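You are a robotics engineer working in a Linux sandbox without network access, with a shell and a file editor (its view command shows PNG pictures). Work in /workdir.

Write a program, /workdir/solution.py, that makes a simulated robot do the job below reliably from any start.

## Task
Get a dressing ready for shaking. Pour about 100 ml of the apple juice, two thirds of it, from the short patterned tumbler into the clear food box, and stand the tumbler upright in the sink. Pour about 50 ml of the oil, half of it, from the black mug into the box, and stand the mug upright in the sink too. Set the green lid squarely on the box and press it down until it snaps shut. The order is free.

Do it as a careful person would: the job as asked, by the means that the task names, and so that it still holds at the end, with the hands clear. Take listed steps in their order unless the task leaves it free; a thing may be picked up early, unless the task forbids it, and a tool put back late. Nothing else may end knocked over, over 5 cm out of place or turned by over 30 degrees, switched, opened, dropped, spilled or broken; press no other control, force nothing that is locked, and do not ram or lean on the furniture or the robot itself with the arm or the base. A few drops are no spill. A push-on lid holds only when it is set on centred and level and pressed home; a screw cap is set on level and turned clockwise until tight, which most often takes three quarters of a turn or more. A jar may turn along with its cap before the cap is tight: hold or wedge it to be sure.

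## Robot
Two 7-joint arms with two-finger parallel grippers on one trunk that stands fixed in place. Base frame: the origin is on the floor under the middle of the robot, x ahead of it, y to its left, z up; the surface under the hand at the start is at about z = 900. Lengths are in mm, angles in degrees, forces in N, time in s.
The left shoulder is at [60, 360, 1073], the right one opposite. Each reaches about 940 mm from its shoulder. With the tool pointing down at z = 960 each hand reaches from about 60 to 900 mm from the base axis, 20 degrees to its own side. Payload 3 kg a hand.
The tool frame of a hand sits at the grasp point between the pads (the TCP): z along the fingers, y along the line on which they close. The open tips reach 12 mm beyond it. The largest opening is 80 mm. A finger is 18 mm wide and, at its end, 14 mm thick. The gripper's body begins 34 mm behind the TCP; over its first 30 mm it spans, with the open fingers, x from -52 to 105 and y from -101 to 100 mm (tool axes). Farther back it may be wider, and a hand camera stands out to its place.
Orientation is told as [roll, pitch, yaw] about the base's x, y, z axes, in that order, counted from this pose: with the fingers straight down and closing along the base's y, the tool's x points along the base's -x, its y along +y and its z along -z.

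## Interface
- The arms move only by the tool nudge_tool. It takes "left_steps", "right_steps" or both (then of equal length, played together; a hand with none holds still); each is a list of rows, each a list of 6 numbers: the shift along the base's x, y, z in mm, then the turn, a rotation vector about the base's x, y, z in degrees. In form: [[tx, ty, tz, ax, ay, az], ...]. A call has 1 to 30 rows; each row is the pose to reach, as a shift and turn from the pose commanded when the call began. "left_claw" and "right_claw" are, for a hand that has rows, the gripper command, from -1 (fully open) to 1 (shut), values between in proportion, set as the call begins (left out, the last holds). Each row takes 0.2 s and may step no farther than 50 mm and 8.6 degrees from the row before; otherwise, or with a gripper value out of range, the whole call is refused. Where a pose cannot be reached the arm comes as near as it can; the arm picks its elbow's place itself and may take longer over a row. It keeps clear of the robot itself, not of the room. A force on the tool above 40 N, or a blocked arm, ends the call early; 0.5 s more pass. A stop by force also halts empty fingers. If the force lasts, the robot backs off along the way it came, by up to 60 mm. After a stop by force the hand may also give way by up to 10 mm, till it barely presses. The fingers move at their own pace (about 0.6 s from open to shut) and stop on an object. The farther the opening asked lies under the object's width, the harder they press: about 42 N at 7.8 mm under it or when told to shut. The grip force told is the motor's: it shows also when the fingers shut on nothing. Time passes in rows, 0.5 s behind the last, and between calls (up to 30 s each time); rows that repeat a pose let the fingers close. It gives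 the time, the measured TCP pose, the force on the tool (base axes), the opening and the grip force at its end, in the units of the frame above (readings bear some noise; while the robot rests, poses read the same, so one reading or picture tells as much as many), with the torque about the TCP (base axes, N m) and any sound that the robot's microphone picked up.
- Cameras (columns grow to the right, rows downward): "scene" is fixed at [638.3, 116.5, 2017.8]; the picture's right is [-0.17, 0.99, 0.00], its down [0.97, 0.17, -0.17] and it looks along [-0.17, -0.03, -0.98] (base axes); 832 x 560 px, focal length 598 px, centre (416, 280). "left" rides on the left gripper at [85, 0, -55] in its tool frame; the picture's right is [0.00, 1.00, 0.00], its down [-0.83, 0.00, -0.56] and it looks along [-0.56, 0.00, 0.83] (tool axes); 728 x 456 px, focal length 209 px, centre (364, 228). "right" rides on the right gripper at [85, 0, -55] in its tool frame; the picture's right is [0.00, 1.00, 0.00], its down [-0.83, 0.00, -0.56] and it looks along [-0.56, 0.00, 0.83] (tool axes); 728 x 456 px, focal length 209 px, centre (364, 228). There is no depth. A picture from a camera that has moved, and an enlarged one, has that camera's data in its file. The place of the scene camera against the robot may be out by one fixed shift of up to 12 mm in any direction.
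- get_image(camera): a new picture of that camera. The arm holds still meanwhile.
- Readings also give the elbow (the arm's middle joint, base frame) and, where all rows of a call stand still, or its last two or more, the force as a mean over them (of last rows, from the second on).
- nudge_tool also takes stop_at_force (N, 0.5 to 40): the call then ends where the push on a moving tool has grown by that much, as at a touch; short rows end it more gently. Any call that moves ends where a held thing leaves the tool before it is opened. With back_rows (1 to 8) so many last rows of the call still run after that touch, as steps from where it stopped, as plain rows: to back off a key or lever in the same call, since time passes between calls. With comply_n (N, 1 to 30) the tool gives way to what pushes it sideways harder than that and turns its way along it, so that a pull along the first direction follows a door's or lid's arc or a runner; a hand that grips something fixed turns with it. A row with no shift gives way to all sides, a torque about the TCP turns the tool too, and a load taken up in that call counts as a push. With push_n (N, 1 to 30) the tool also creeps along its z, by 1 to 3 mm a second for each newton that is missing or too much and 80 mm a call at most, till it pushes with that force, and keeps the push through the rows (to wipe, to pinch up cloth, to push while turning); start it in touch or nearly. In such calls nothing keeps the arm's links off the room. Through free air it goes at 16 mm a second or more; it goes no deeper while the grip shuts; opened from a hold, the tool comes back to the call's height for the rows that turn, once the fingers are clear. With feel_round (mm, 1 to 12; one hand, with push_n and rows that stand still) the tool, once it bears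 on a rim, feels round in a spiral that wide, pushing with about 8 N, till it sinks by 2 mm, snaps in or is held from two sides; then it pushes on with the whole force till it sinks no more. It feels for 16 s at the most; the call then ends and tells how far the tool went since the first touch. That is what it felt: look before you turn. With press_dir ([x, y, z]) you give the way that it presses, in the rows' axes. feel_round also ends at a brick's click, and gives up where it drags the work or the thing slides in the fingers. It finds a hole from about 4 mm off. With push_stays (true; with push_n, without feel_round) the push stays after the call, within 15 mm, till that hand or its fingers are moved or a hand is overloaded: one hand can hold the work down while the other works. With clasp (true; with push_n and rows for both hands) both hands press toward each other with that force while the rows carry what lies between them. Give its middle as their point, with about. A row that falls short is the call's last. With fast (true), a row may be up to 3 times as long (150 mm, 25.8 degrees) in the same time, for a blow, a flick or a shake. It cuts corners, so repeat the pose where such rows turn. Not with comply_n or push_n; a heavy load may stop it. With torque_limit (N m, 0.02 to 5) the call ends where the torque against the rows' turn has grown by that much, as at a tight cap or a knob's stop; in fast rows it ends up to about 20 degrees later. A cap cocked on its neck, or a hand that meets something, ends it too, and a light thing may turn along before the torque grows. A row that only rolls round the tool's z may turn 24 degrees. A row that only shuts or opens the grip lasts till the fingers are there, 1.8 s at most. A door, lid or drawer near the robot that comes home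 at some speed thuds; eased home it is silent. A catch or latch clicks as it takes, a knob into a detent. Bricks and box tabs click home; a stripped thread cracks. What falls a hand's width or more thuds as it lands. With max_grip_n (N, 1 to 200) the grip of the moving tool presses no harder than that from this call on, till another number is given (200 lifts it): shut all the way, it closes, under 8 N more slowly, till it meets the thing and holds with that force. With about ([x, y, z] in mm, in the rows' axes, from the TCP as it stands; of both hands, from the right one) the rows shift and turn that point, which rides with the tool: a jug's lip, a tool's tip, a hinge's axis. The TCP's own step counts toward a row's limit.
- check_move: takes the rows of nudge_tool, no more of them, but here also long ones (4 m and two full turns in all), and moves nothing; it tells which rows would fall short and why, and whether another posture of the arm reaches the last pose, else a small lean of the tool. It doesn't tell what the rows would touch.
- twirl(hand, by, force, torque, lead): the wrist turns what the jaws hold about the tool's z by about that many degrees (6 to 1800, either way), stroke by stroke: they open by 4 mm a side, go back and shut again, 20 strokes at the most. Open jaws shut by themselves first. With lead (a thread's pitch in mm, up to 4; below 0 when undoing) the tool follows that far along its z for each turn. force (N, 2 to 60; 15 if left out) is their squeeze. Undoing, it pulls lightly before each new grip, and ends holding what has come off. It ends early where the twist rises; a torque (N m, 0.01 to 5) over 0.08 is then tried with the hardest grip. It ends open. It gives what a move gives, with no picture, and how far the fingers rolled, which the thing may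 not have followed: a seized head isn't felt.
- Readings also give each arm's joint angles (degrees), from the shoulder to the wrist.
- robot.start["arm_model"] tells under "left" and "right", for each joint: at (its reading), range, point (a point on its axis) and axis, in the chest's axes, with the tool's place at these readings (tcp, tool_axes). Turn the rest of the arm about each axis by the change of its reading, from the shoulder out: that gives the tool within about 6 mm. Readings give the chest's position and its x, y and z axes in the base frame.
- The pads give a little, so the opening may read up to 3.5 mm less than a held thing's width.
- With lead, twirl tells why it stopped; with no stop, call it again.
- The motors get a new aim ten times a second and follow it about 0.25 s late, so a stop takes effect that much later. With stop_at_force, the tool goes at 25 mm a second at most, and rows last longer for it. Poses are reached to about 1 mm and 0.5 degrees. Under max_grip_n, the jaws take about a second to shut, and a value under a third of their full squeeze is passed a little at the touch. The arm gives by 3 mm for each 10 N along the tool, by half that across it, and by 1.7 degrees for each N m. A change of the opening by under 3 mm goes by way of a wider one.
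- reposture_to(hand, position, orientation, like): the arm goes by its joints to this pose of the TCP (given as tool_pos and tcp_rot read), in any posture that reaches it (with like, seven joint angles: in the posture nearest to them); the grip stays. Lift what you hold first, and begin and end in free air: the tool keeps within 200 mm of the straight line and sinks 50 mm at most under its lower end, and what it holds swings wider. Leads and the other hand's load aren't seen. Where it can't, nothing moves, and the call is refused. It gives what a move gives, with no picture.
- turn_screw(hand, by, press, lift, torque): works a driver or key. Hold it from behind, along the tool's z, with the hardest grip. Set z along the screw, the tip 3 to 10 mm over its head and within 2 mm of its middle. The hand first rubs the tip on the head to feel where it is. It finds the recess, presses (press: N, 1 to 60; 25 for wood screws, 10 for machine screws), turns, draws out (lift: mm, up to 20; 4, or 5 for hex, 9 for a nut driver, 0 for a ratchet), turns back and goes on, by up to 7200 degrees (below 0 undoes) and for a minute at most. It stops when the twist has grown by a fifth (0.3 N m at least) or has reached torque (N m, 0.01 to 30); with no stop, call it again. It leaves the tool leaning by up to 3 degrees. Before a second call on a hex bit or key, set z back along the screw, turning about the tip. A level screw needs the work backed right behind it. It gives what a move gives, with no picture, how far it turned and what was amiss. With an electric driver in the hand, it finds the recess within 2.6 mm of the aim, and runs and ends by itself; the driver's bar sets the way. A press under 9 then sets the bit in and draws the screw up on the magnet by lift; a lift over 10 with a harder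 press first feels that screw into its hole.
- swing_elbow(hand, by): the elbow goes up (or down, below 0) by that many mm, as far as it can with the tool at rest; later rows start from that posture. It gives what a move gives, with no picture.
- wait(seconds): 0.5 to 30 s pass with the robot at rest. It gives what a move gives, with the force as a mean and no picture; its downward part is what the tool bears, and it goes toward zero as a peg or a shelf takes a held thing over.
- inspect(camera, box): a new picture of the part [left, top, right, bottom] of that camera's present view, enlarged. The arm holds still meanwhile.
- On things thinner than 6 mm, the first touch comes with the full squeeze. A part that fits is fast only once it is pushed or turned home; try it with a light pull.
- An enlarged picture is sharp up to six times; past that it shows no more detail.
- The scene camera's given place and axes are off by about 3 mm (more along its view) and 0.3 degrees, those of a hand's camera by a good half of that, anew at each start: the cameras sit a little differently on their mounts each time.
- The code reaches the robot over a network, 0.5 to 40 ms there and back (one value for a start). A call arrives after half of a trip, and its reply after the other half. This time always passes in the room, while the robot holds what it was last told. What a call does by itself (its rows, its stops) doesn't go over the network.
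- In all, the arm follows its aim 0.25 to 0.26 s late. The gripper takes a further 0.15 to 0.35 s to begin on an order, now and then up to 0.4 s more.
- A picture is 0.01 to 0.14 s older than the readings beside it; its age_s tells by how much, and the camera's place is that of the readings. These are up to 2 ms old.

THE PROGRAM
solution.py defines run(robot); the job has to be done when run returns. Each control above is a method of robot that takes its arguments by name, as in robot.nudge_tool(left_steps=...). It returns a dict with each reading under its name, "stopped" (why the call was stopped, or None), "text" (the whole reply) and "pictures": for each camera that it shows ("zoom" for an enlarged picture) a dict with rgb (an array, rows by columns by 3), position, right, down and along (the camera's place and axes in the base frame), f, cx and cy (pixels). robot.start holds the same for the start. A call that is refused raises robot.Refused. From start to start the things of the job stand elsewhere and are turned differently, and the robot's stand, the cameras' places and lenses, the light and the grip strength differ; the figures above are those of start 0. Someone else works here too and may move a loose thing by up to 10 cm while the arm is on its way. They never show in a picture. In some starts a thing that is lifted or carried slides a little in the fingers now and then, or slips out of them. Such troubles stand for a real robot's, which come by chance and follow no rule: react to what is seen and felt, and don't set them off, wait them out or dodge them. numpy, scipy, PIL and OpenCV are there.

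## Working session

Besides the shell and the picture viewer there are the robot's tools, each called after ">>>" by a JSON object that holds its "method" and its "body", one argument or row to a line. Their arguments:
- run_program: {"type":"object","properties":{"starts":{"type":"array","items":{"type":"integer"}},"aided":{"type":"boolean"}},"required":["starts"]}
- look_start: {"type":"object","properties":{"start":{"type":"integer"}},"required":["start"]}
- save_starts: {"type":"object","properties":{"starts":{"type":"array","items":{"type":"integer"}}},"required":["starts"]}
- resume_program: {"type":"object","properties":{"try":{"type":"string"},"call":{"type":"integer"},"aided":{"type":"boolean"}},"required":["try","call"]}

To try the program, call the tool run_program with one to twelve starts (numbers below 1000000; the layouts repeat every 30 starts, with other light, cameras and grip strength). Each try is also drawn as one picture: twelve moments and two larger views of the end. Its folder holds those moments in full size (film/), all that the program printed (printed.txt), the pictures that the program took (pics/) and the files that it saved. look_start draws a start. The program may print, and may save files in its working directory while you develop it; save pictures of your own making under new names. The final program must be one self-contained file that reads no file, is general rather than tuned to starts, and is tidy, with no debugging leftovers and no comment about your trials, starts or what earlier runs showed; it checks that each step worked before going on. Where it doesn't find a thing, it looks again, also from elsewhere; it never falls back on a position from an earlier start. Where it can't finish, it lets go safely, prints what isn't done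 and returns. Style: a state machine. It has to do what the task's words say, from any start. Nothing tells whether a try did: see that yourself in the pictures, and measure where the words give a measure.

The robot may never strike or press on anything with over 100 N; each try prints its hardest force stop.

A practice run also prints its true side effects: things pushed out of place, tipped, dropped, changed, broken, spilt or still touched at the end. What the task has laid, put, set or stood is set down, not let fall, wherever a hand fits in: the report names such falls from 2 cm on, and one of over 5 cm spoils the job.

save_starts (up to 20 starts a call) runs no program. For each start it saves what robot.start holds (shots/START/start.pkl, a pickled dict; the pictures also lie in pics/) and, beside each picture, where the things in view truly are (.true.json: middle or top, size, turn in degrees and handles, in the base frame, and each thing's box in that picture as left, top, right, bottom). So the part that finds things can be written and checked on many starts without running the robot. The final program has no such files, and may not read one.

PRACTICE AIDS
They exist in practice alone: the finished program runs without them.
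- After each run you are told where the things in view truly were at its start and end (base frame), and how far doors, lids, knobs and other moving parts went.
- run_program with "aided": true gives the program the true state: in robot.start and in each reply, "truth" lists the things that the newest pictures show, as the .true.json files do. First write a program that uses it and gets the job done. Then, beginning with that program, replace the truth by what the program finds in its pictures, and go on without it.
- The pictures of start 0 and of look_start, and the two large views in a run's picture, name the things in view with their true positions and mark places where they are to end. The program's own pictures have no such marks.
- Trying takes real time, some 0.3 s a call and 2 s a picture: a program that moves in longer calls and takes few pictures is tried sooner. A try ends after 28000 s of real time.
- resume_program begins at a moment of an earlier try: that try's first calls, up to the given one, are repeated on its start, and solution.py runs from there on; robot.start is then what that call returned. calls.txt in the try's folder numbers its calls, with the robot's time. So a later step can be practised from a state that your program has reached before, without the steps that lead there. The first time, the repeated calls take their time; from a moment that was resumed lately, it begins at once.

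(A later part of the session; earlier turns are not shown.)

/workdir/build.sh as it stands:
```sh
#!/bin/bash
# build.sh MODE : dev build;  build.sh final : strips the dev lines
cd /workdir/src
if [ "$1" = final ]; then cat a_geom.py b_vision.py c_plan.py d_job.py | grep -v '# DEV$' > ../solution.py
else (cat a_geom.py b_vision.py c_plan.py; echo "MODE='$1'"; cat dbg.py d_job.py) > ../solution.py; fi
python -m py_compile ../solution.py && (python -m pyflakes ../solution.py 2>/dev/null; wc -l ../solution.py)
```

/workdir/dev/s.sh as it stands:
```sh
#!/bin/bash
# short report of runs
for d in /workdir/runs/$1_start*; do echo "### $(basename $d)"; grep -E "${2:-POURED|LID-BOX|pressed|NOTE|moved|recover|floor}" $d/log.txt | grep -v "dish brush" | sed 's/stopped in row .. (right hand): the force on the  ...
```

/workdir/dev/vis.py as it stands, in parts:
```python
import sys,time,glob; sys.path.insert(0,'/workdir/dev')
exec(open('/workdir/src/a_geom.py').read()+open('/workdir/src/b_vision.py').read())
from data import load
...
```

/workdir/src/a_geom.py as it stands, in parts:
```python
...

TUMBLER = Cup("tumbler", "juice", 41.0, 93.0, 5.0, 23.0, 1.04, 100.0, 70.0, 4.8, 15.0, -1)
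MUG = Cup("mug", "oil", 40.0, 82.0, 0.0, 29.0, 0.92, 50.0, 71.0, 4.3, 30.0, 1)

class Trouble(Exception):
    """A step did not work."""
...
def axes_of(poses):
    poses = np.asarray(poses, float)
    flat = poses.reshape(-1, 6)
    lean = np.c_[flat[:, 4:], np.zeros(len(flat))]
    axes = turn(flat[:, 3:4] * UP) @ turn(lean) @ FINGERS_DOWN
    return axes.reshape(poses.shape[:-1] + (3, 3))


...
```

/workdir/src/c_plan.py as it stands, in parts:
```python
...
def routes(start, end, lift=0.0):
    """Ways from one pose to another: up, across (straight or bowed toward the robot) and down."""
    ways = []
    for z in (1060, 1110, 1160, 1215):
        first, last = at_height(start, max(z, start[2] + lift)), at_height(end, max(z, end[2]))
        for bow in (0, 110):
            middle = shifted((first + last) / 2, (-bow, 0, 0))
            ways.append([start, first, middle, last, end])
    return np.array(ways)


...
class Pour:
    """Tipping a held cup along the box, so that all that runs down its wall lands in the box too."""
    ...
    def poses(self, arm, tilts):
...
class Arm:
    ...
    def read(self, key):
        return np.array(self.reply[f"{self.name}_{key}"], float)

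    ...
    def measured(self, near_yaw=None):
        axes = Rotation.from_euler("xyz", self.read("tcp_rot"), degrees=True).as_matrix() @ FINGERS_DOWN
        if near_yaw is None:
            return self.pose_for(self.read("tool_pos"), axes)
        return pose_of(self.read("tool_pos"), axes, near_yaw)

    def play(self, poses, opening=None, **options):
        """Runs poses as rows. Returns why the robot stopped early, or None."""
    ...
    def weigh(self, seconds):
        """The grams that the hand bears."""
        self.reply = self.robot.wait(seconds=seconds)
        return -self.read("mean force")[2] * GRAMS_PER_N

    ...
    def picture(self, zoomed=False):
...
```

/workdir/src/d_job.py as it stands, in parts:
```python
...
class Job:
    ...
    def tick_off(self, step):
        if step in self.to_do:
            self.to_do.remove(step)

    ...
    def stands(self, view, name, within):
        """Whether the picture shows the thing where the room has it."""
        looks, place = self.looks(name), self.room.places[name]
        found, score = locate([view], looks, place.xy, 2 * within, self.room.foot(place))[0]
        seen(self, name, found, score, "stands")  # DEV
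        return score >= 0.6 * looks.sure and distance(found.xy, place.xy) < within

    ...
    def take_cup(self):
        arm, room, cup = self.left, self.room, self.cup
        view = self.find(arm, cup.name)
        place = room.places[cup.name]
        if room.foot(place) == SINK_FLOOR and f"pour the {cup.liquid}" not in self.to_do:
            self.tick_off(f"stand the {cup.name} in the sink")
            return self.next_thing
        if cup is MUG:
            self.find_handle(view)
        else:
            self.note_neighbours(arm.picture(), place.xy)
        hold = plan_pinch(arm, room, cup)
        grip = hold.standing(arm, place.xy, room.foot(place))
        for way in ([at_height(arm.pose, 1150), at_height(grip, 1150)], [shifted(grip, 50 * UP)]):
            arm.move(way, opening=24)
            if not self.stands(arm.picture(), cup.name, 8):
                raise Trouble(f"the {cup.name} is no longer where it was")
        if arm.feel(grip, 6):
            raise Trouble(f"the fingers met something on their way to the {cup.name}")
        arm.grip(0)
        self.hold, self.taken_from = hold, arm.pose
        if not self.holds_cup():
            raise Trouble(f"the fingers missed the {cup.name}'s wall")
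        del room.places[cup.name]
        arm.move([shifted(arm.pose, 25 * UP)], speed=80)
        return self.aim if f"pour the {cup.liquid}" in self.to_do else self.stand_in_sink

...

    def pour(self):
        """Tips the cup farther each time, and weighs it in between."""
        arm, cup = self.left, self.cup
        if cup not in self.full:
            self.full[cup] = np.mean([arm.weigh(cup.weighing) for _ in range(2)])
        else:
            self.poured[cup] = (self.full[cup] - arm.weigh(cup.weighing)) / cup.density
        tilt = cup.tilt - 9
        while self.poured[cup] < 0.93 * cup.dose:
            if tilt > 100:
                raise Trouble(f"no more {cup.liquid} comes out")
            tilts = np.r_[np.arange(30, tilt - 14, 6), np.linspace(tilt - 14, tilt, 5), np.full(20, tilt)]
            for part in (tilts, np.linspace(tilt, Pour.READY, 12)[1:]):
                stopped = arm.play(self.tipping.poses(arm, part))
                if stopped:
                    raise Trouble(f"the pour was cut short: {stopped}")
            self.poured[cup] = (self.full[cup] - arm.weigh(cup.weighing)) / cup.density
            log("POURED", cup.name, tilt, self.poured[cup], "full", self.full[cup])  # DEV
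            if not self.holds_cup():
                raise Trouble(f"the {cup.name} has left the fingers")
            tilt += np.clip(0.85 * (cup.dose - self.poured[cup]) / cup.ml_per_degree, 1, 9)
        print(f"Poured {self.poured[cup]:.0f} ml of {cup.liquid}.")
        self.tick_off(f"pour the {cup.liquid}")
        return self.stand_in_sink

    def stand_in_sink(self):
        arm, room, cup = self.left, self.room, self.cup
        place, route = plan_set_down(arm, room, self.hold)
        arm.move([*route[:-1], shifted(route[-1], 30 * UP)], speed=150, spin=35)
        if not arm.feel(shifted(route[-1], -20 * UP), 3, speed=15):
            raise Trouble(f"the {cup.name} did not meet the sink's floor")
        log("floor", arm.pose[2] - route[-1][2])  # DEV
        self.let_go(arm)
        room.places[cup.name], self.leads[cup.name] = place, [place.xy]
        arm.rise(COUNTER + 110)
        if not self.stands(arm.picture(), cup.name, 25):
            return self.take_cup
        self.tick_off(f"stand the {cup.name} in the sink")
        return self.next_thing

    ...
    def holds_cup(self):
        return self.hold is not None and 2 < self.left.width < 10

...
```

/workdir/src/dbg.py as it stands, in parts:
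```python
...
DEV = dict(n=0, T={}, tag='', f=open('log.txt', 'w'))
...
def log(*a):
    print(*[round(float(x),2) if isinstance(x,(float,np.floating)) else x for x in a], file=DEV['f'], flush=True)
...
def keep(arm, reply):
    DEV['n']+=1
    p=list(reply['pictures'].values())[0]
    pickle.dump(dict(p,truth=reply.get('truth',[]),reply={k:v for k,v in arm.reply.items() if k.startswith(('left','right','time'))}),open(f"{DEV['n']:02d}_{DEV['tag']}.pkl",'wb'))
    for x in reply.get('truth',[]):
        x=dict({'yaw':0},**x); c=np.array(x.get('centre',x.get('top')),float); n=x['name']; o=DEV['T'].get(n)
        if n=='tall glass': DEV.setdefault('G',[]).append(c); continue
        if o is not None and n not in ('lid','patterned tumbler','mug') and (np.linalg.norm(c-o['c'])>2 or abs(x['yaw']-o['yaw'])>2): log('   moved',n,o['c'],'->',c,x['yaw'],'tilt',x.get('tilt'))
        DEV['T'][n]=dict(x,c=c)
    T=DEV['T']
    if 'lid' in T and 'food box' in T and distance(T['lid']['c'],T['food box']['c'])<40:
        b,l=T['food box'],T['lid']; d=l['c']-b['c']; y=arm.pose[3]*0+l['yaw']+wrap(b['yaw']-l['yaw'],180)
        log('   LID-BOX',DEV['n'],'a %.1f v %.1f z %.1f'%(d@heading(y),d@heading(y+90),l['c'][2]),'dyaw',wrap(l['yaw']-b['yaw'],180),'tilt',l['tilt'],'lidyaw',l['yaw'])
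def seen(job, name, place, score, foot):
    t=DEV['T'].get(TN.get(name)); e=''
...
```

>>> {"method": "run_program", "body": {
  "starts": [6,7,8,9],
  "aided": true
}}

```text
start 6: the program ran to its end; ended at 450 s after 98 calls; force stops 0; side effects: none; picture: runs/028_start6/film.png
truly, at the start (base frame, mm): patterned tumbler middle [752.0, 9.0, 946.0], turned -78.0 degrees; food box middle [480.0, -150.0, 930.0], turned -90.0 degrees; sink bowl top [721.0, 358.0, 750.0], turned -90.0 degrees; mug middle [394.0, 289.0, 941.0], turned -45.0 degrees; lid middle [490.0, -371.0, 913.0], turned -90.0 degrees; beer bottle middle [676.0, 74.0, 1004.0], turned -90.0 degrees; dish brush middle [589.0, 25.0, 922.0], turned -24.0 degrees; dish drainer middle [798.0, -227.0, 950.0], turned -90.0 degrees; table fork middle [549.0, 112.0, 907.0], turned -17.0 degrees
truly, at the end (base frame, mm): patterned tumbler middle [642.0, 292.0, 796.0], turned 67.0 degrees; food box middle [477.0, -154.0, 930.0], turned -89.0 degrees; sink bowl top [721.0, 358.0, 750.0], turned -90.0 degrees; mug middle [666.0, 442.0, 791.0], turned -102.0 degrees; sink plug middle [465.0, 580.0, 913.0], turned -90.0 degrees; spoon middle [475.0, 750.0, 909.0], turned -78.0 degrees
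truly, parts that move: soap pump slides from 0 (shut) to 11 (open) mm: -0 at the start, -0 to -0 on the way, -0 at the end; tap lever turns from 0 (shut) to 40 (open) degrees: 0 at the start, 0 to 0 on the way, 0 at the end; mixer tap spout turns from 0 (shut) to 60 (open) degrees: 24 at the start, 24 to 24 on the way, 24 at the end; sprayer plunger slides from 0 (shut) to 85 (open) mm: 0 at the start, 0 to 0 on the way, 0 at the end
Poured 94 ml of juice.
Poured 47 ml of oil.
All done.

start 7: the program ran to its end; ended at 424 s after 94 calls; force stops 0; side effects: none; picture: runs/028_start7/film.png
truly, at the start (base frame, mm): patterned tumbler middle [702.0, 109.0, 946.0], turned -78.0 degrees; food box middle [394.0, -63.0, 930.0], turned 0.0 degrees; sink bowl top [671.0, 458.0, 750.0], turned -90.0 degrees; mug middle [424.0, 554.0, 941.0], turned 63.0 degrees; beer bottle middle [626.0, 174.0, 1004.0], turned -90.0 degrees; lid middle [440.0, -271.0, 913.0], turned -90.0 degrees; table fork middle [499.0, 212.0, 907.0], turned -17.0 degrees; dish brush middle [539.0, 125.0, 922.0], turned -24.0 degrees; dish drainer middle [748.0, -127.0, 950.0], turned -90.0 degrees
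truly, at the end (base frame, mm): patterned tumbler middle [596.0, 392.0, 796.0], turned -56.0 degrees; food box middle [397.0, -65.0, 930.0], turned 1.0 degrees; sink bowl top [671.0, 458.0, 750.0], turned -90.0 degrees; mug middle [639.0, 559.0, 791.0], turned -6.0 degrees; table fork middle [499.0, 212.0, 907.0], turned -17.0 degrees; beer bottle middle [626.0, 174.0, 1004.0], turned -90.0 degrees; sink plug middle [415.0, 680.0, 913.0], turned -90.0 degrees
truly, parts that move: relief valve slides from 0 (shut) to 8 (open) mm: -0 at the start, -0 to -0 on the way, -0 at the end; soap pump slides from 0 (shut) to 11 (open) mm: -0 at the start, -0 to -0 on the way, -0 at the end; tap lever turns from 0 (shut) to 40 (open) degrees: 0 at the start, 0 to 0 on the way, 0 at the end; sprayer plunger slides from 0 (shut) to 85 (open) mm: 0 at the start, 0 to 0 on the way, 0 at the end; thumb lever turns from 0 (shut) to 14 (open) degrees: -0 at the start, -0 to -0 on the way, -0 at the end
Poured 94 ml of juice.
Poured 51 ml of oil.
All done.

start 8: the program ran to its end; ended at 539 s after 105 calls; force stops 0; side effects: none; picture: runs/028_start8/film.png
truly, at the start (base frame, mm): patterned tumbler middle [652.0, 59.0, 946.0], turned -78.0 degrees; food box middle [386.0, -146.0, 930.0], turned -26.0 degrees; sink bowl top [621.0, 408.0, 750.0], turned -90.0 degrees; mug middle [327.0, 433.0, 941.0], turned -129.0 degrees; beer bottle middle [576.0, 124.0, 1004.0], turned -90.0 degrees; table fork middle [449.0, 162.0, 907.0], turned -17.0 degrees; tall glass middle [710.0, 125.0, 964.0], turned -82.0 degrees; dish brush middle [489.0, 75.0, 922.0], turned -24.0 degrees; dish drainer middle [698.0, -177.0, 950.0], turned -90.0 degrees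; mixer tap spout middle [829.0, 528.0, 1170.0], turned to 24.0 degrees (shut 0.0, open 60.0); soap pump middle [868.0, 177.0, 1056.0], slid to -0.0 (shut 0.0, open 11.0); tall glass middle [810.0, 128.0, 964.0], turned -65.0 degrees; lid middle [390.0, -321.0, 913.0], turned -90.0 degrees; pump collar middle [872.0, 180.0, 973.0], turned -86.0 degrees
truly, at the end (base frame, mm): patterned tumbler middle [544.0, 345.0, 796.0], turned -61.0 degrees; food box middle [387.0, -147.0, 930.0], turned -26.0 degrees; sink bowl top [621.0, 408.0, 750.0], turned -90.0 degrees; mug middle [554.0, 510.0, 791.0], turned -169.0 degrees; sink plug middle [365.0, 630.0, 913.0], turned -90.0 degrees; beer bottle middle [576.0, 124.0, 1004.0], turned -90.0 degrees; table fork middle [449.0, 162.0, 907.0], turned -17.0 degrees; relief valve middle [628.0, -563.0, 960.0], slid to -0.0 (shut 0.0, open 8.0); funnel middle [605.0, -715.0, 962.0], turned -90.0 degrees
truly, parts that move: mixer tap spout turns from 0 (shut) to 60 (open) degrees: 24 at the start, 24 to 24 on the way, 24 at the end; soap pump slides from 0 (shut) to 11 (open) mm: -0 at the start, -0 to -0 on the way, -0 at the end; relief valve slides from 0 (shut) to 8 (open) mm: -0 at the start, -0 to -0 on the way, -0 at the end; tap lever turns from 0 (shut) to 40 (open) degrees: 0 at the start, 0 to 0 on the way, 0 at the end; sprayer plunger slides from 0 (shut) to 85 (open) mm: 0 at the start, 0 to 0 on the way, 0 at the end; thumb lever turns from 0 (shut) to 14 (open) degrees: -0 at the start, -0 to -0 on the way, -0 at the end
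Poured 100 ml of juice.
Poured 56 ml of oil.
All done.

start 9: the program ran to its end; ended at 445 s after 112 calls; force stops 0; side effects: none; picture: runs/028_start9/film.png
truly, at the start (base frame, mm): patterned tumbler middle [652.0, 9.0, 946.0], turned -78.0 degrees; food box middle [380.0, -150.0, 930.0], turned -90.0 degrees; sink bowl top [621.0, 358.0, 750.0], turned -90.0 degrees; mug middle [336.0, 368.0, 941.0], turned -131.0 degrees; mixer tap spout middle [829.0, 478.0, 1170.0], turned to 24.0 degrees (shut 0.0, open 60.0); beer bottle middle [576.0, 74.0, 1004.0], turned -90.0 degrees; dish drainer middle [698.0, -227.0, 950.0], turned -90.0 degrees; dish brush middle [489.0, 25.0, 922.0], turned -24.0 degrees; lid middle [390.0, -371.0, 913.0], turned -90.0 degrees; soap pump middle [868.0, 127.0, 1056.0], slid to -0.0 (shut 0.0, open 11.0); tall glass middle [710.0, 75.0, 964.0], turned -82.0 degrees; chequered chopping board middle [927.0, 291.0, 1072.0], turned -90.0 degrees; table fork middle [449.0, 112.0, 907.0], turned -17.0 degrees; pump collar middle [872.0, 130.0, 973.0], turned -86.0 degrees; tall glass middle [810.0, 78.0, 964.0], turned -65.0 degrees
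truly, at the end (base frame, mm): patterned tumbler middle [541.0, 296.0, 796.0], turned -64.0 degrees; food box middle [382.0, -152.0, 930.0], turned -91.0 degrees; sink bowl top [621.0, 358.0, 750.0], turned -90.0 degrees; mug middle [553.0, 458.0, 791.0], turned -166.0 degrees; sink plug middle [365.0, 580.0, 913.0], turned -90.0 degrees; mixer tap spout middle [829.0, 478.0, 1170.0], turned to 24.0 degrees (shut 0.0, open 60.0); spoon middle [375.0, 750.0, 909.0], turned -78.0 degrees; relief valve middle [628.0, -613.0, 960.0], slid to -0.0 (shut 0.0, open 8.0); beer bottle middle [576.0, 74.0, 1004.0], turned -90.0 degrees; table fork middle [449.0, 112.0, 907.0], turned -17.0 degrees
truly, parts that move: mixer tap spout turns from 0 (shut) to 60 (open) degrees: 24 at the start, 24 to 24 on the way, 24 at the end; soap pump slides from 0 (shut) to 11 (open) mm: -0 at the start, -0 to -0 on the way, -0 at the end; relief valve slides from 0 (shut) to 8 (open) mm: -0 at the start, -0 to -0 on the way, -0 at the end; tap lever turns from 0 (shut) to 40 (open) degrees: 0 at the start, 0 to 0 on the way, 0 at the end; sprayer plunger slides from 0 (shut) to 85 (open) mm: 0 at the start, 0 to 0 on the way, 0 at the end; thumb lever turns from 0 (shut) to 14 (open) degrees: -0 at the start, -0 to -0 on the way, -0 at the end
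Poured 98 ml of juice.
Poured 52 ml of oil.
lay_lid: the right hand stopped on its way: stopped in row 9 (right hand): the held thing left the tool; the commanded pose is now the measured one
All done.
```

```bash
cd /workdir; dev/s.sh 028
```

```text
### 028_start6
POURED tumbler 61.0 57.83 full 485.22
POURED tumbler 68.47 87.23 full 485.22
POURED tumbler 70.73 94.1 full 485.22
floor -0.2
POURED mug 62.0 12.19 full 381.24
POURED mug 69.47 45.43 full 381.24
POURED mug 70.47 46.54 full 381.24
floor 2.8
   LID-BOX 18 a -5.0 v 8.0 z 968.0 dyaw 0.0 tilt 11 lidyaw -90.0
   moved food box [ 480. -150.  930.] -> [ 477. -154.  930.] -89.0 tilt 0
   LID-BOX 19 a 0.0 v 0.0 z 961.0 dyaw 0.0 tilt 0 lidyaw -89.0
  NOTE t 442.5 ['heard: snap']  [ 478.7 -150.1  976.5]
pressed 14 976.5 True
   LID-BOX 20 a 0.0 v 0.0 z 959.0 dyaw 0.0 tilt 0 lidyaw -89.0
### 028_start7
POURED tumbler 61.0 57.83 full 484.2
POURED tumbler 68.47 94.1 full 484.2
floor -0.9
POURED mug 62.0 17.73 full 383.28
POURED mug 68.38 38.78 full 383.28
POURED mug 70.6 50.97 full 383.28
floor 3.0
   LID-BOX 18 a -5.0 v 6.0 z 966.0 dyaw 0.0 tilt 8 lidyaw 0.0
   moved food box [394. -63. 930.] -> [397. -65. 930.] 1.0 tilt 0
   LID-BOX 19 a -0.0 v -1.0 z 961.0 dyaw 0.0 tilt 0 lidyaw 1.0
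  NOTE t 416.2 ['heard: snap']  [394.4 -63.5 976.4]
pressed 14 976.4 True
   LID-BOX 20 a 0.0 v 0.0 z 959.0 dyaw 0.0 tilt 0 lidyaw 1.0
### 028_start8
POURED tumbler 61.0 56.85 full 482.16
POURED tumbler 68.64 88.21 full 482.16
POURED tumbler 70.73 99.98 full 482.16
floor 0.1
POURED mug 62.0 16.07 full 378.7
POURED mug 68.71 40.44 full 378.7
POURED mug 70.6 42.66 full 378.7
POURED mug 72.05 41.55 full 378.7
POURED mug 73.72 55.95 full 378.7
floor 0.6
   LID-BOX 18 a -4.4 v 6.8 z 968.0 dyaw -1.0 tilt 11 lidyaw -27.0
   LID-BOX 19 a 0.4 v -0.9 z 961.0 dyaw 0.0 tilt 0 lidyaw -26.0
  NOTE t 531.6 ['heard: snap']  [ 383.9 -144.6  976.2]
pressed 14 976.2 True
   LID-BOX 20 a 0.0 v 0.0 z 959.0 dyaw 0.0 tilt 0 lidyaw -26.0
### 028_start9
POURED tumbler 61.0 50.97 full 484.2
POURED tumbler 69.68 98.02 full 484.2
floor 0.0
POURED mug 62.0 9.42 full 381.75
POURED mug 70.02 40.44 full 381.75
POURED mug 71.91 51.52 full 381.75
floor 2.4
  NOTE t 384.7 [] stopped in row 9 (right hand): the held thing left the tool; the commanded pose is now the [ 411.6 -325.3 1062.4]
== recover_lid 384.7
   LID-BOX 23 a -5.0 v -6.0 z 966.0 dyaw 0.0 tilt 8 lidyaw -90.0
   moved food box [ 380. -150.  930.] -> [ 383. -152.  930.] -91.0 tilt 0
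   LID-BOX 24 a 1.0 v 0.0 z 961.0 dyaw 0.0 tilt 0 lidyaw -91.0
  NOTE t 437.7 ['heard: snap']  [ 382.9 -148.3  976.2]
pressed 14 976.2 True
   LID-BOX 25 a 0.0 v 0.0 z 959.0 dyaw 0.0 tilt 0 lidyaw -91.0
```

View /workdir/runs/028_start9/film.png

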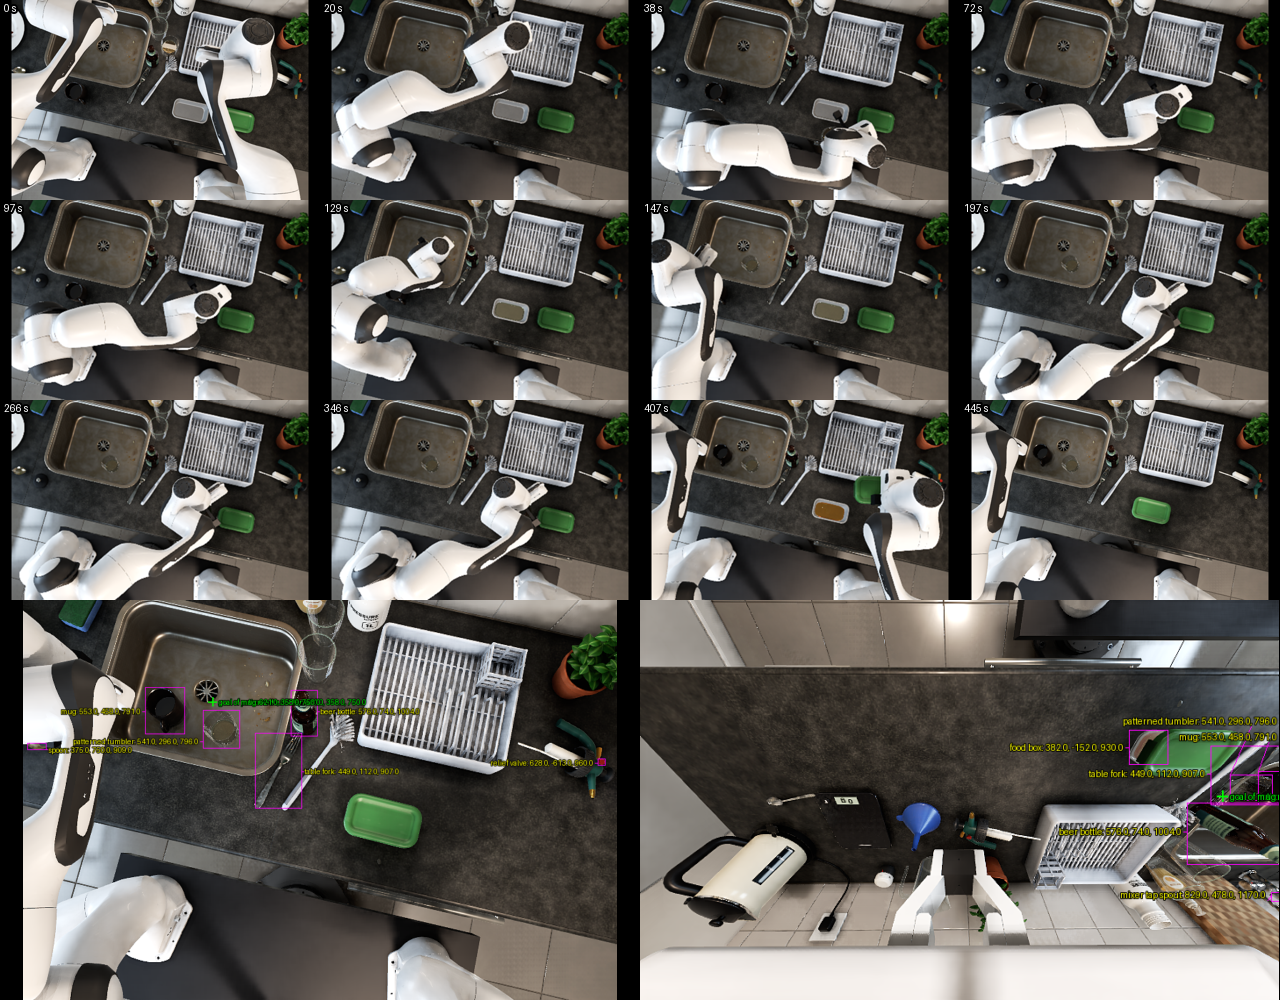

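```bash
cd /workdir; for s in 6 7 8 9; do echo "## $s"; grep -E "stands|seen .* box|pinch|handle|^pour|^set " runs/028_start$s/log.txt | sed 's/array//; s/np.float64//g' | cut -c1-150; done; sed -n '/recover_lid/,/lid width/p' runs/028_start9/log.txt | cut -c1-170
```

```text
## 6
   seen 3 box [ 479.4 -152.1] 90.0 score 0.58 900.0 err [-0.6 -2.1  0. ]
pinch tumbler 165 [ 715.9   21.2  970.  -104.3    5.1   17. ] -1.59 -1.59 -2.38
   seen 6 tumbler [750.7  10.5] 0.0 score 0.55 stands err [-1.3  1.5]
   seen 7 tumbler [750.2  10.2] 0.0 score 0.44 stands err [-1.8  1.2]
pour 90.0 45 -0.25 [ 0.2 30.7 63.  43.1 41.6 44.2] [23.6 27.2 44.4 44.7 49.2 53.9] [ 474.6  -86.8 1110.   -75.2   -3.8    8.1]
   seen 8 box [ 478.8 -148.5] 90.0 score 0.44 900.0 err [-1.2  1.5  0. ]
pour 90.0 45 -0.12 [42.5 69.3 63.  43.1 41.6 44.2] [34.7 24.6 26.6 45.5 50.  54.8] [ 441.2 -215.9 1110.   -90.2   -3.8    8.1]
set Place(xy=([643.6, 291. ]), yaw=(140.0)) -0.65 [32.4 49.8 32.8 22.4 22.4] [44.4 47.2 43.8 44.9 52.8] [ 558.7   34.8 1110.    -5.2   -3.8    8.1] [6
   seen 9 tumbler [644.1 290.1] 0.0 score 0.46 stands err [ 2.1 -1.9]
handle 315.0 2.61
pinch mug 370.0 [421.2 306.9 953.  100.    0.    0. ] -0.62 -0.62 -0.93
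   seen 11 mug [383.5 303.7] 0.0 score 0.54 stands err (([1.5, 2.7]), 315.0)
   seen 12 mug [384.7 303.1] 0.0 score 0.47 stands err (([2.7, 2.1]), 315.0)
pour 90.0 -45 -0.58 [ 48.7 192.8 179.9  43.2  41.8  42.4] [17.3 20.4 22.6 23.3 27.4 27.9] [ 463.4   56.8 1215.    72.5   -8.8    8.8]
   seen 13 box [ 482.4 -151.2] 90.0 score 0.37 900.0 err [ 2.4 -1.2  0. ]
pour 90.0 -45 -0.1 [58.2 84.1 74.9 43.2 41.8 42.4] [26.6 25.5 24.3 24.4 26.6 27.6] [ 508.7 -138.8 1110.    42.5   -8.8    8.8]
set Place(xy=([668.6, 461. ]), yaw=(615.0)) -0.58 [31.3 51.7 36.9 36.9 23.6] [26.3 30.4 43.7 55.6 59.1] [ 491.1  117.9 1074.1   42.5   -8.8    8.8] [6
   seen 14 mug [671.2 458.4] 0.0 score 0.36 stands err (([ 1.7, -0.2]), 258.0)
   seen 16 lid [ 488.1 -368.8] 89.0 score 0.65 stands err (([-1.9,  2.2, -1. ]), 3)
   seen 17 box [ 478.8 -150. ] 90.0 score 0.53 900.0 err [-1.2 -0.   0. ]
## 7
   seen 3 box [392.4 -64.9] -0.6 score 0.56 900.0 err [-1.6 -1.9 -0.6]
pinch tumbler 315 [ 726.    81.8  970.  -135.7   -5.1   17. ] -0.65 -0.65 -0.97
   seen 6 tumbler [699.8 108.6] 0.0 score 0.5 stands err [-2.2 -0.4]
   seen 7 tumbler [702.4 109.9] 0.0 score 0.42 stands err [0.4 0.9]
pour 179.4 45 -0.22 [ -0.4  44.  113.   43.1  41.4  44.1] [22.9 28.4 51.2 52.3 52.6 47.9] [ 580.3   -4.8 1160.  -134.3    4.2   25.6]
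   seen 8 box [392.1 -63.7] 0.0 score 0.46 900.0 err [-1.9 -0.7  0. ]
pour 180.0 45 -0.1 [41.8 69.1 63.  43.1 41.4 44.1] [49.5 49.6 51.6 54.6 52.7 48.1] [ 369.3 -102.2 1110.  -134.     4.2   25.6]
set Place(xy=([596.6, 391. ]), yaw=(20.0)) -0.48 [32.4 52.1 27.6 34.  24.9] [52.  47.9 48.  55.3 50.7] [ 532.4  142.8 1110.  -124.     4.2   25.6] [ 6
   seen 9 tumbler [594.1 391.6] 0.0 score 0.38 stands err [-1.9 -0.4]
handle 64.5 4.23
pinch mug 9.5 [451.3 543.6 953.   99.5   0.    0. ] -0.0 -0.0 -0.0
   seen 11 mug [415.2 542.7] 0.0 score 0.57 stands err (([-1. ,  3.8]), 63.0)
   seen 12 mug [416.4 542.2] 0.0 score 0.44 stands err (([0.2, 3.3]), 63.0)
pour 0.0 -45 -0.31 [ 38.2 145.1  74.9  43.2  41.8  42.3] [27.7 26.7 30.3 53.6 52.3 44.4] [ 399.3  226.5 1110.    27.3   -8.8    8.8]
   seen 13 box [393.3 -64.6] -0.9 score 0.38 900.0 err [-0.7 -1.6 -0.9]
pour -0.9 -45 -0.11 [58.2 84.1 74.9 43.2 41.8 42.3] [43.4 42.9 42.5 42.7 45.4 42.5] [ 406.4  -73.5 1110.   -33.2   -8.8    8.8]
set Place(xy=([621.6, 561. ]), yaw=(364.5)) -0.59 [31.3 52.4 37.7 37.7 24. ] [43.  43.7 45.1 58.5 60.3] [ 496.9  220.5 1074.1   -3.2   -8.8    8.8] [6
   seen 14 mug [623.3 561.9] 0.0 score 0.36 stands err (([1.2, 1.1]), 354.0)
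   seen 16 lid [ 440.  -270.2] 89.0 score 0.64 stands err (([ 0. ,  0.8, -1. ]), 3)
   seen 17 box [394.2 -63.1] 0.0 score 0.51 900.0 err [ 0.2 -0.1  0. ]
## 8
   seen 3 box [ 386.1 -150.1] 153.9 score 0.59 900.0 err [ 0.1 -4.1 -0.1]
pinch tumbler 315 [ 679.9   33.5  970.  -135.7   -5.1   17. ] -0.63 -0.56 -0.95
   seen 6 tumbler [652.3  58.3] 0.0 score 0.54 stands err [ 0.3 -0.7]
   seen 7 tumbler [656.8  61.2] 0.0 score 0.43 stands err [4.8 2.2]
pour 153.9 45 -0.19 [ 0.6 35.6 63.  43.1 41.4 44.1] [35.7 40.9 51.4 52.2 55.8 47.5] [ 436.4  -79.4 1110.  -147.     4.2   25.6]
   seen 8 box [ 387.  -147.1] 153.3 score 0.57 900.0 err [ 1.  -1.1 -0.7]
pour 153.3 45 -0.1 [43.8 69.1 63.  43.1 41.4 44.1] [41.8 42.2 47.5 53.5 55.5 46.8] [ 355.4 -194.7 1110.  -147.3    4.2   25.6]
set Place(xy=([545.1, 343.9]), yaw=(20.0)) -0.51 [32.4 63.5 34.  34.  24.9] [55.1 34.5 34.3 46.3 41.3] [ 385.9   69.3 1110.  -137.3    4.2   25.6] [ 5
   seen 9 tumbler [546.3 345.9] 0.0 score 0.46 stands err [2.3 0.9]
handle 229.5 2.08
pinch mug 339.5 [374.8 433.8 953.   69.5   0.    0. ] -1.64 -1.57 -2.46
   seen 11 mug [337.2 447.1] 0.0 score 0.65 stands err (([-0.5,  0.9]), 231.0)
   seen 12 mug [337.8 447.1] 0.0 score 0.47 stands err (([0.1, 0.9]), 231.0)
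pour 153.3 -45 -1.43 [ 48.7 100.3  95.   43.2  41.8  42.3] [10.7 38.2 18.9 19.8 32.1 35.9] [ 407.   145.3 1215.   -91.1   -8.8    8.8]
   seen 13 box [ 386.4 -146.5] 152.4 score 0.43 900.0 err [ 0.4 -0.5 -1.6]
pour 152.4 -45 -0.12 [58.2 84.1 74.9 43.2 41.8 42.3] [39.5 31.5 23.2 23.5 29.5 34.6] [ 379.4 -130.3 1110.  -241.6   -8.8    8.8]
set Place(xy=([570.1, 513.9]), yaw=(549.5)) -0.43 [31.3 52.1 54.7 54.7 30.6] [24.9 35.5 35.9 50.5 45.1] [ 403.7  168.7 1074.1 -111.6   -8.8    8.8] [5
   seen 14 mug [570.4 514.5] 0.0 score 0.46 stands err (([-0.3,  1.3]), 191.0)
   seen 16 lid [ 390.2 -316.6] 91.0 score 0.62 stands err (([0.2, 4.4, 1. ]), 3)
   seen 17 box [ 384. -145.] 153.3 score 0.48 900.0 err [-2.   1.  -0.7]
## 9
   seen 3 box [ 381.6 -153. ] 89.4 score 0.56 900.0 err [ 1.6 -3.  -0.6]
pinch tumbler 310 [ 676.6  -16.   970.  -140.7   -5.1   17. ] -0.64 -0.64 -1.26
   seen 6 tumbler [652.6  11. ] 0.0 score 0.54 stands err [0.6 2. ]
   seen 7 tumbler [656.9  16.4] 0.0 score 0.38 stands err [4.9 7.4]
pour 89.4 -45 -0.38 [  0.1  39.6 112.8  42.9  41.3  43.8] [20.3 27.  45.5 46.1 28.6 19. ] [ 432.  -105.9 1160.  -137.6    3.8    8.1]
   seen 8 box [ 378.9 -149.4] 90.6 score 0.55 900.0 err [-1.1  0.6  0.6]
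pour 90.6 -45 -0.1 [57.7 69.5 62.8 42.9 41.3 43.8] [44.7 45.1 48.6 50.6 30.2 24.2] [ 347.3 -193.3 1110.  -137.     3.8    8.1]
set Place(xy=([542.1, 293.4]), yaw=(20.0)) -0.5 [32.2 63.4 40.  40.2 24.5] [48.2 39.5 39.6 46.8 42.2] [ 379.8   41.6 1110.  -127.     3.8    8.1] [ 57
   seen 9 tumbler [539.5 297.4] 0.0 score 0.46 stands err [-1.5  1.4]
handle 229.5 1.91
pinch mug 339.5 [379.7 368.8 953.   69.5   0.    0. ] -1.58 -1.58 -2.37
   seen 11 mug [346.7 380.1] 0.0 score 0.58 stands err (([-0.5, -0.7]), 229.0)
   seen 12 mug [347.2 380.1] 0.0 score 0.47 stands err (([ 0. , -0.7]), 229.0)
pour 90.6 -45 -1.23 [ 48.7 167.3 164.4  43.2  41.8  42.3] [11.1 38.6 31.7 32.8 31.4 30.4] [ 393.    87.4 1215.    57.6   -8.8    8.8]
   seen 13 box [ 379.5 -152.1] 90.0 score 0.45 900.0 err [-0.5 -2.1  0. ]
pour 90.0 -45 -0.1 [58.2 84.1 74.9 43.2 41.8 42.3] [36.4 34.5 34.5 37.4 33.2 33.9] [ 407.7 -139.8 1110.    42.2   -8.8    8.8]
set Place(xy=([567.1, 463.4]), yaw=(549.5)) -0.55 [34.  75.9 54.7 54.7 30.6] [34.1 18.2 33.3 48.1 42.9] [ 386.1  116.7 1110.    37.2   -8.8    8.8] [5
   seen 14 mug [567.1 460.8] 0.0 score 0.37 stands err (([-2.4, -1.3]), 194.0)
   seen 16 lid [ 390.9 -367. ] 90.0 score 0.61 stands err (([0.9, 4. , 0. ]), 3)
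   seen 21 lid [ 443.4 -364.1] 104.5 score 0.62 stands err (([ 1.4,  2.9, -1.5]), 3)
   seen 22 box [ 382.2 -147.9] 89.4 score 0.44 900.0 err [ 2.2  2.1 -0.6]
== recover_lid 384.7
== take_lid 389.2
travel [ 411.6 -264.2 1089.2   90.     0.    20. ] [161.3 138.4 119.3 119.3] [28.4 28.  28.3 29.8]
   seen 19 lid [ 442.9 -364.9] 106.5 score 0.61 900.0 err (array([0.9, 2.1, 0.5]), 3)
travel [ 442.9 -303.8 1089.2   90.     0.    20. ] [119.3 119.9 126.7 130.6] [29.8 29.9 30.8 31.8]
   seen 20 lid [ 442.9 -364.6] 106.5 score 0.62 900.0 err (array([0.9, 2.4, 0.5]), 3)
   seen 20 lid [ 444.3 -367.7] 106.52 score 0.97 5.41 err (array([ 2.3, -0.7,  0.5]), 3)
lidplan [-1.8 -1.9 -1.9 -2.  -4.8 -7.2 -6.2 -7.2] (LidPinch(side=1, sense=1), Place(xy=array([ 379.5, -152.1]), yaw=np.float64(90.0))) [125.9  30.3  44.8  96.8 106.7  74.
travel [ 404.3 -380.5  989.7  106.4   -4.    -2.7] [130.6 130.8 134.8  75.3] [31.8 22.5 17.8 11.3]
   seen 21 lid [ 443.4 -364.1] 104.5 score 0.62 stands err (array([ 1.4,  2.9, -1.5]), 3)
lid touch -0.18
lid width 11.4 LidPinch(side=1, sense=1)
```

```bash
cd /workdir; python - <<'E'
def rep(a,b):
    global s
    assert s.count(a)==1,(s.count(a),a)
    s=s.replace(a,b)
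s=open('src/a_geom.py').read()
rep('100.0, 70.0, 4.8, 15.0','100.0, 70.0, 4.6, 15.0'); rep('50.0, 71.0, 4.3, 30.0','50.0, 71.0, 3.9, 30.0')
open('src/a_geom.py','w').write(s)
s=open('src/c_plan.py').read()
rep('for z in (1060, 1110, 1160, 1215):','for z in (1025, 1065, 1110, 1160, 1215):')
open('src/c_plan.py','w').write(s)
s=open('src/d_job.py').read()
old=s[s.index("    def pour(self):"):s.index("    def stand_in_sink")]
rep(old,'''    def weigh_cup(self):
        grams = self.left.weigh(self.cup.weighing)
        if not self.holds_cup():
            raise Trouble(f"the {self.cup.name} has left the fingers")
        return grams

    def pour(self):
        """Tips the cup farther each time, and weighs it in between."""
        arm, cup = self.left, self.cup
        if cup in self.full:
            self.poured[cup] = (self.full[cup] - self.weigh_cup()) / cup.density
        else:
            self.full[cup] = (self.weigh_cup() + self.weigh_cup()) / 2
        tilt = cup.tilt - 9
        while self.poured[cup] < 0.93 * cup.dose:
            if tilt > 100:
                raise Trouble(f"no more {cup.liquid} comes out")
            tipping = np.r_[np.arange(30, tilt - 14, 6), np.linspace(tilt - 14, tilt, 5), np.full(20, tilt)]
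            for tilts in (tipping, np.linspace(tilt, Pour.READY, 12)[1:]):
                stopped = arm.play(self.tipping.poses(arm, tilts))
                if stopped:
                    raise Trouble(f"the pour was cut short: {stopped}")
            self.poured[cup] = (self.full[cup] - self.weigh_cup()) / cup.density
            log("POURED", cup.name, tilt, self.poured[cup], "full", self.full[cup])  # DEV
            tilt += np.clip(0.92 * (cup.dose - self.poured[cup]) / cup.ml_per_degree, 1, 10)
        print(f"Poured {self.poured[cup]:.0f} ml of {cup.liquid}.")
        self.tick_off(f"pour the {cup.liquid}")
        return self.stand_in_sink

''')
rep('self.stands(arm.picture(), cup.name, 8)','self.stands(arm.picture(), cup.name, 12)')
open('src/d_job.py','w').write(s)
s=open('src/dbg.py').read()
rep('''    T=DEV['T']
''','''    T=DEV['T']
    if DEV['tag'] in('aim','pour','stand_in_sink') and arm.width<12:
        for n in ('patterned tumbler','mug'):
            if n in T and T[n]['c'][2]>960: log('   INHAND',n,(T[n]['c']-arm.measured()[:3])@axes_of(arm.measured()),'tilt',T[n]['tilt'])
''')
open('src/dbg.py','w').write(s)
E
./build.sh full
```

```text
1325 ../solution.py
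```

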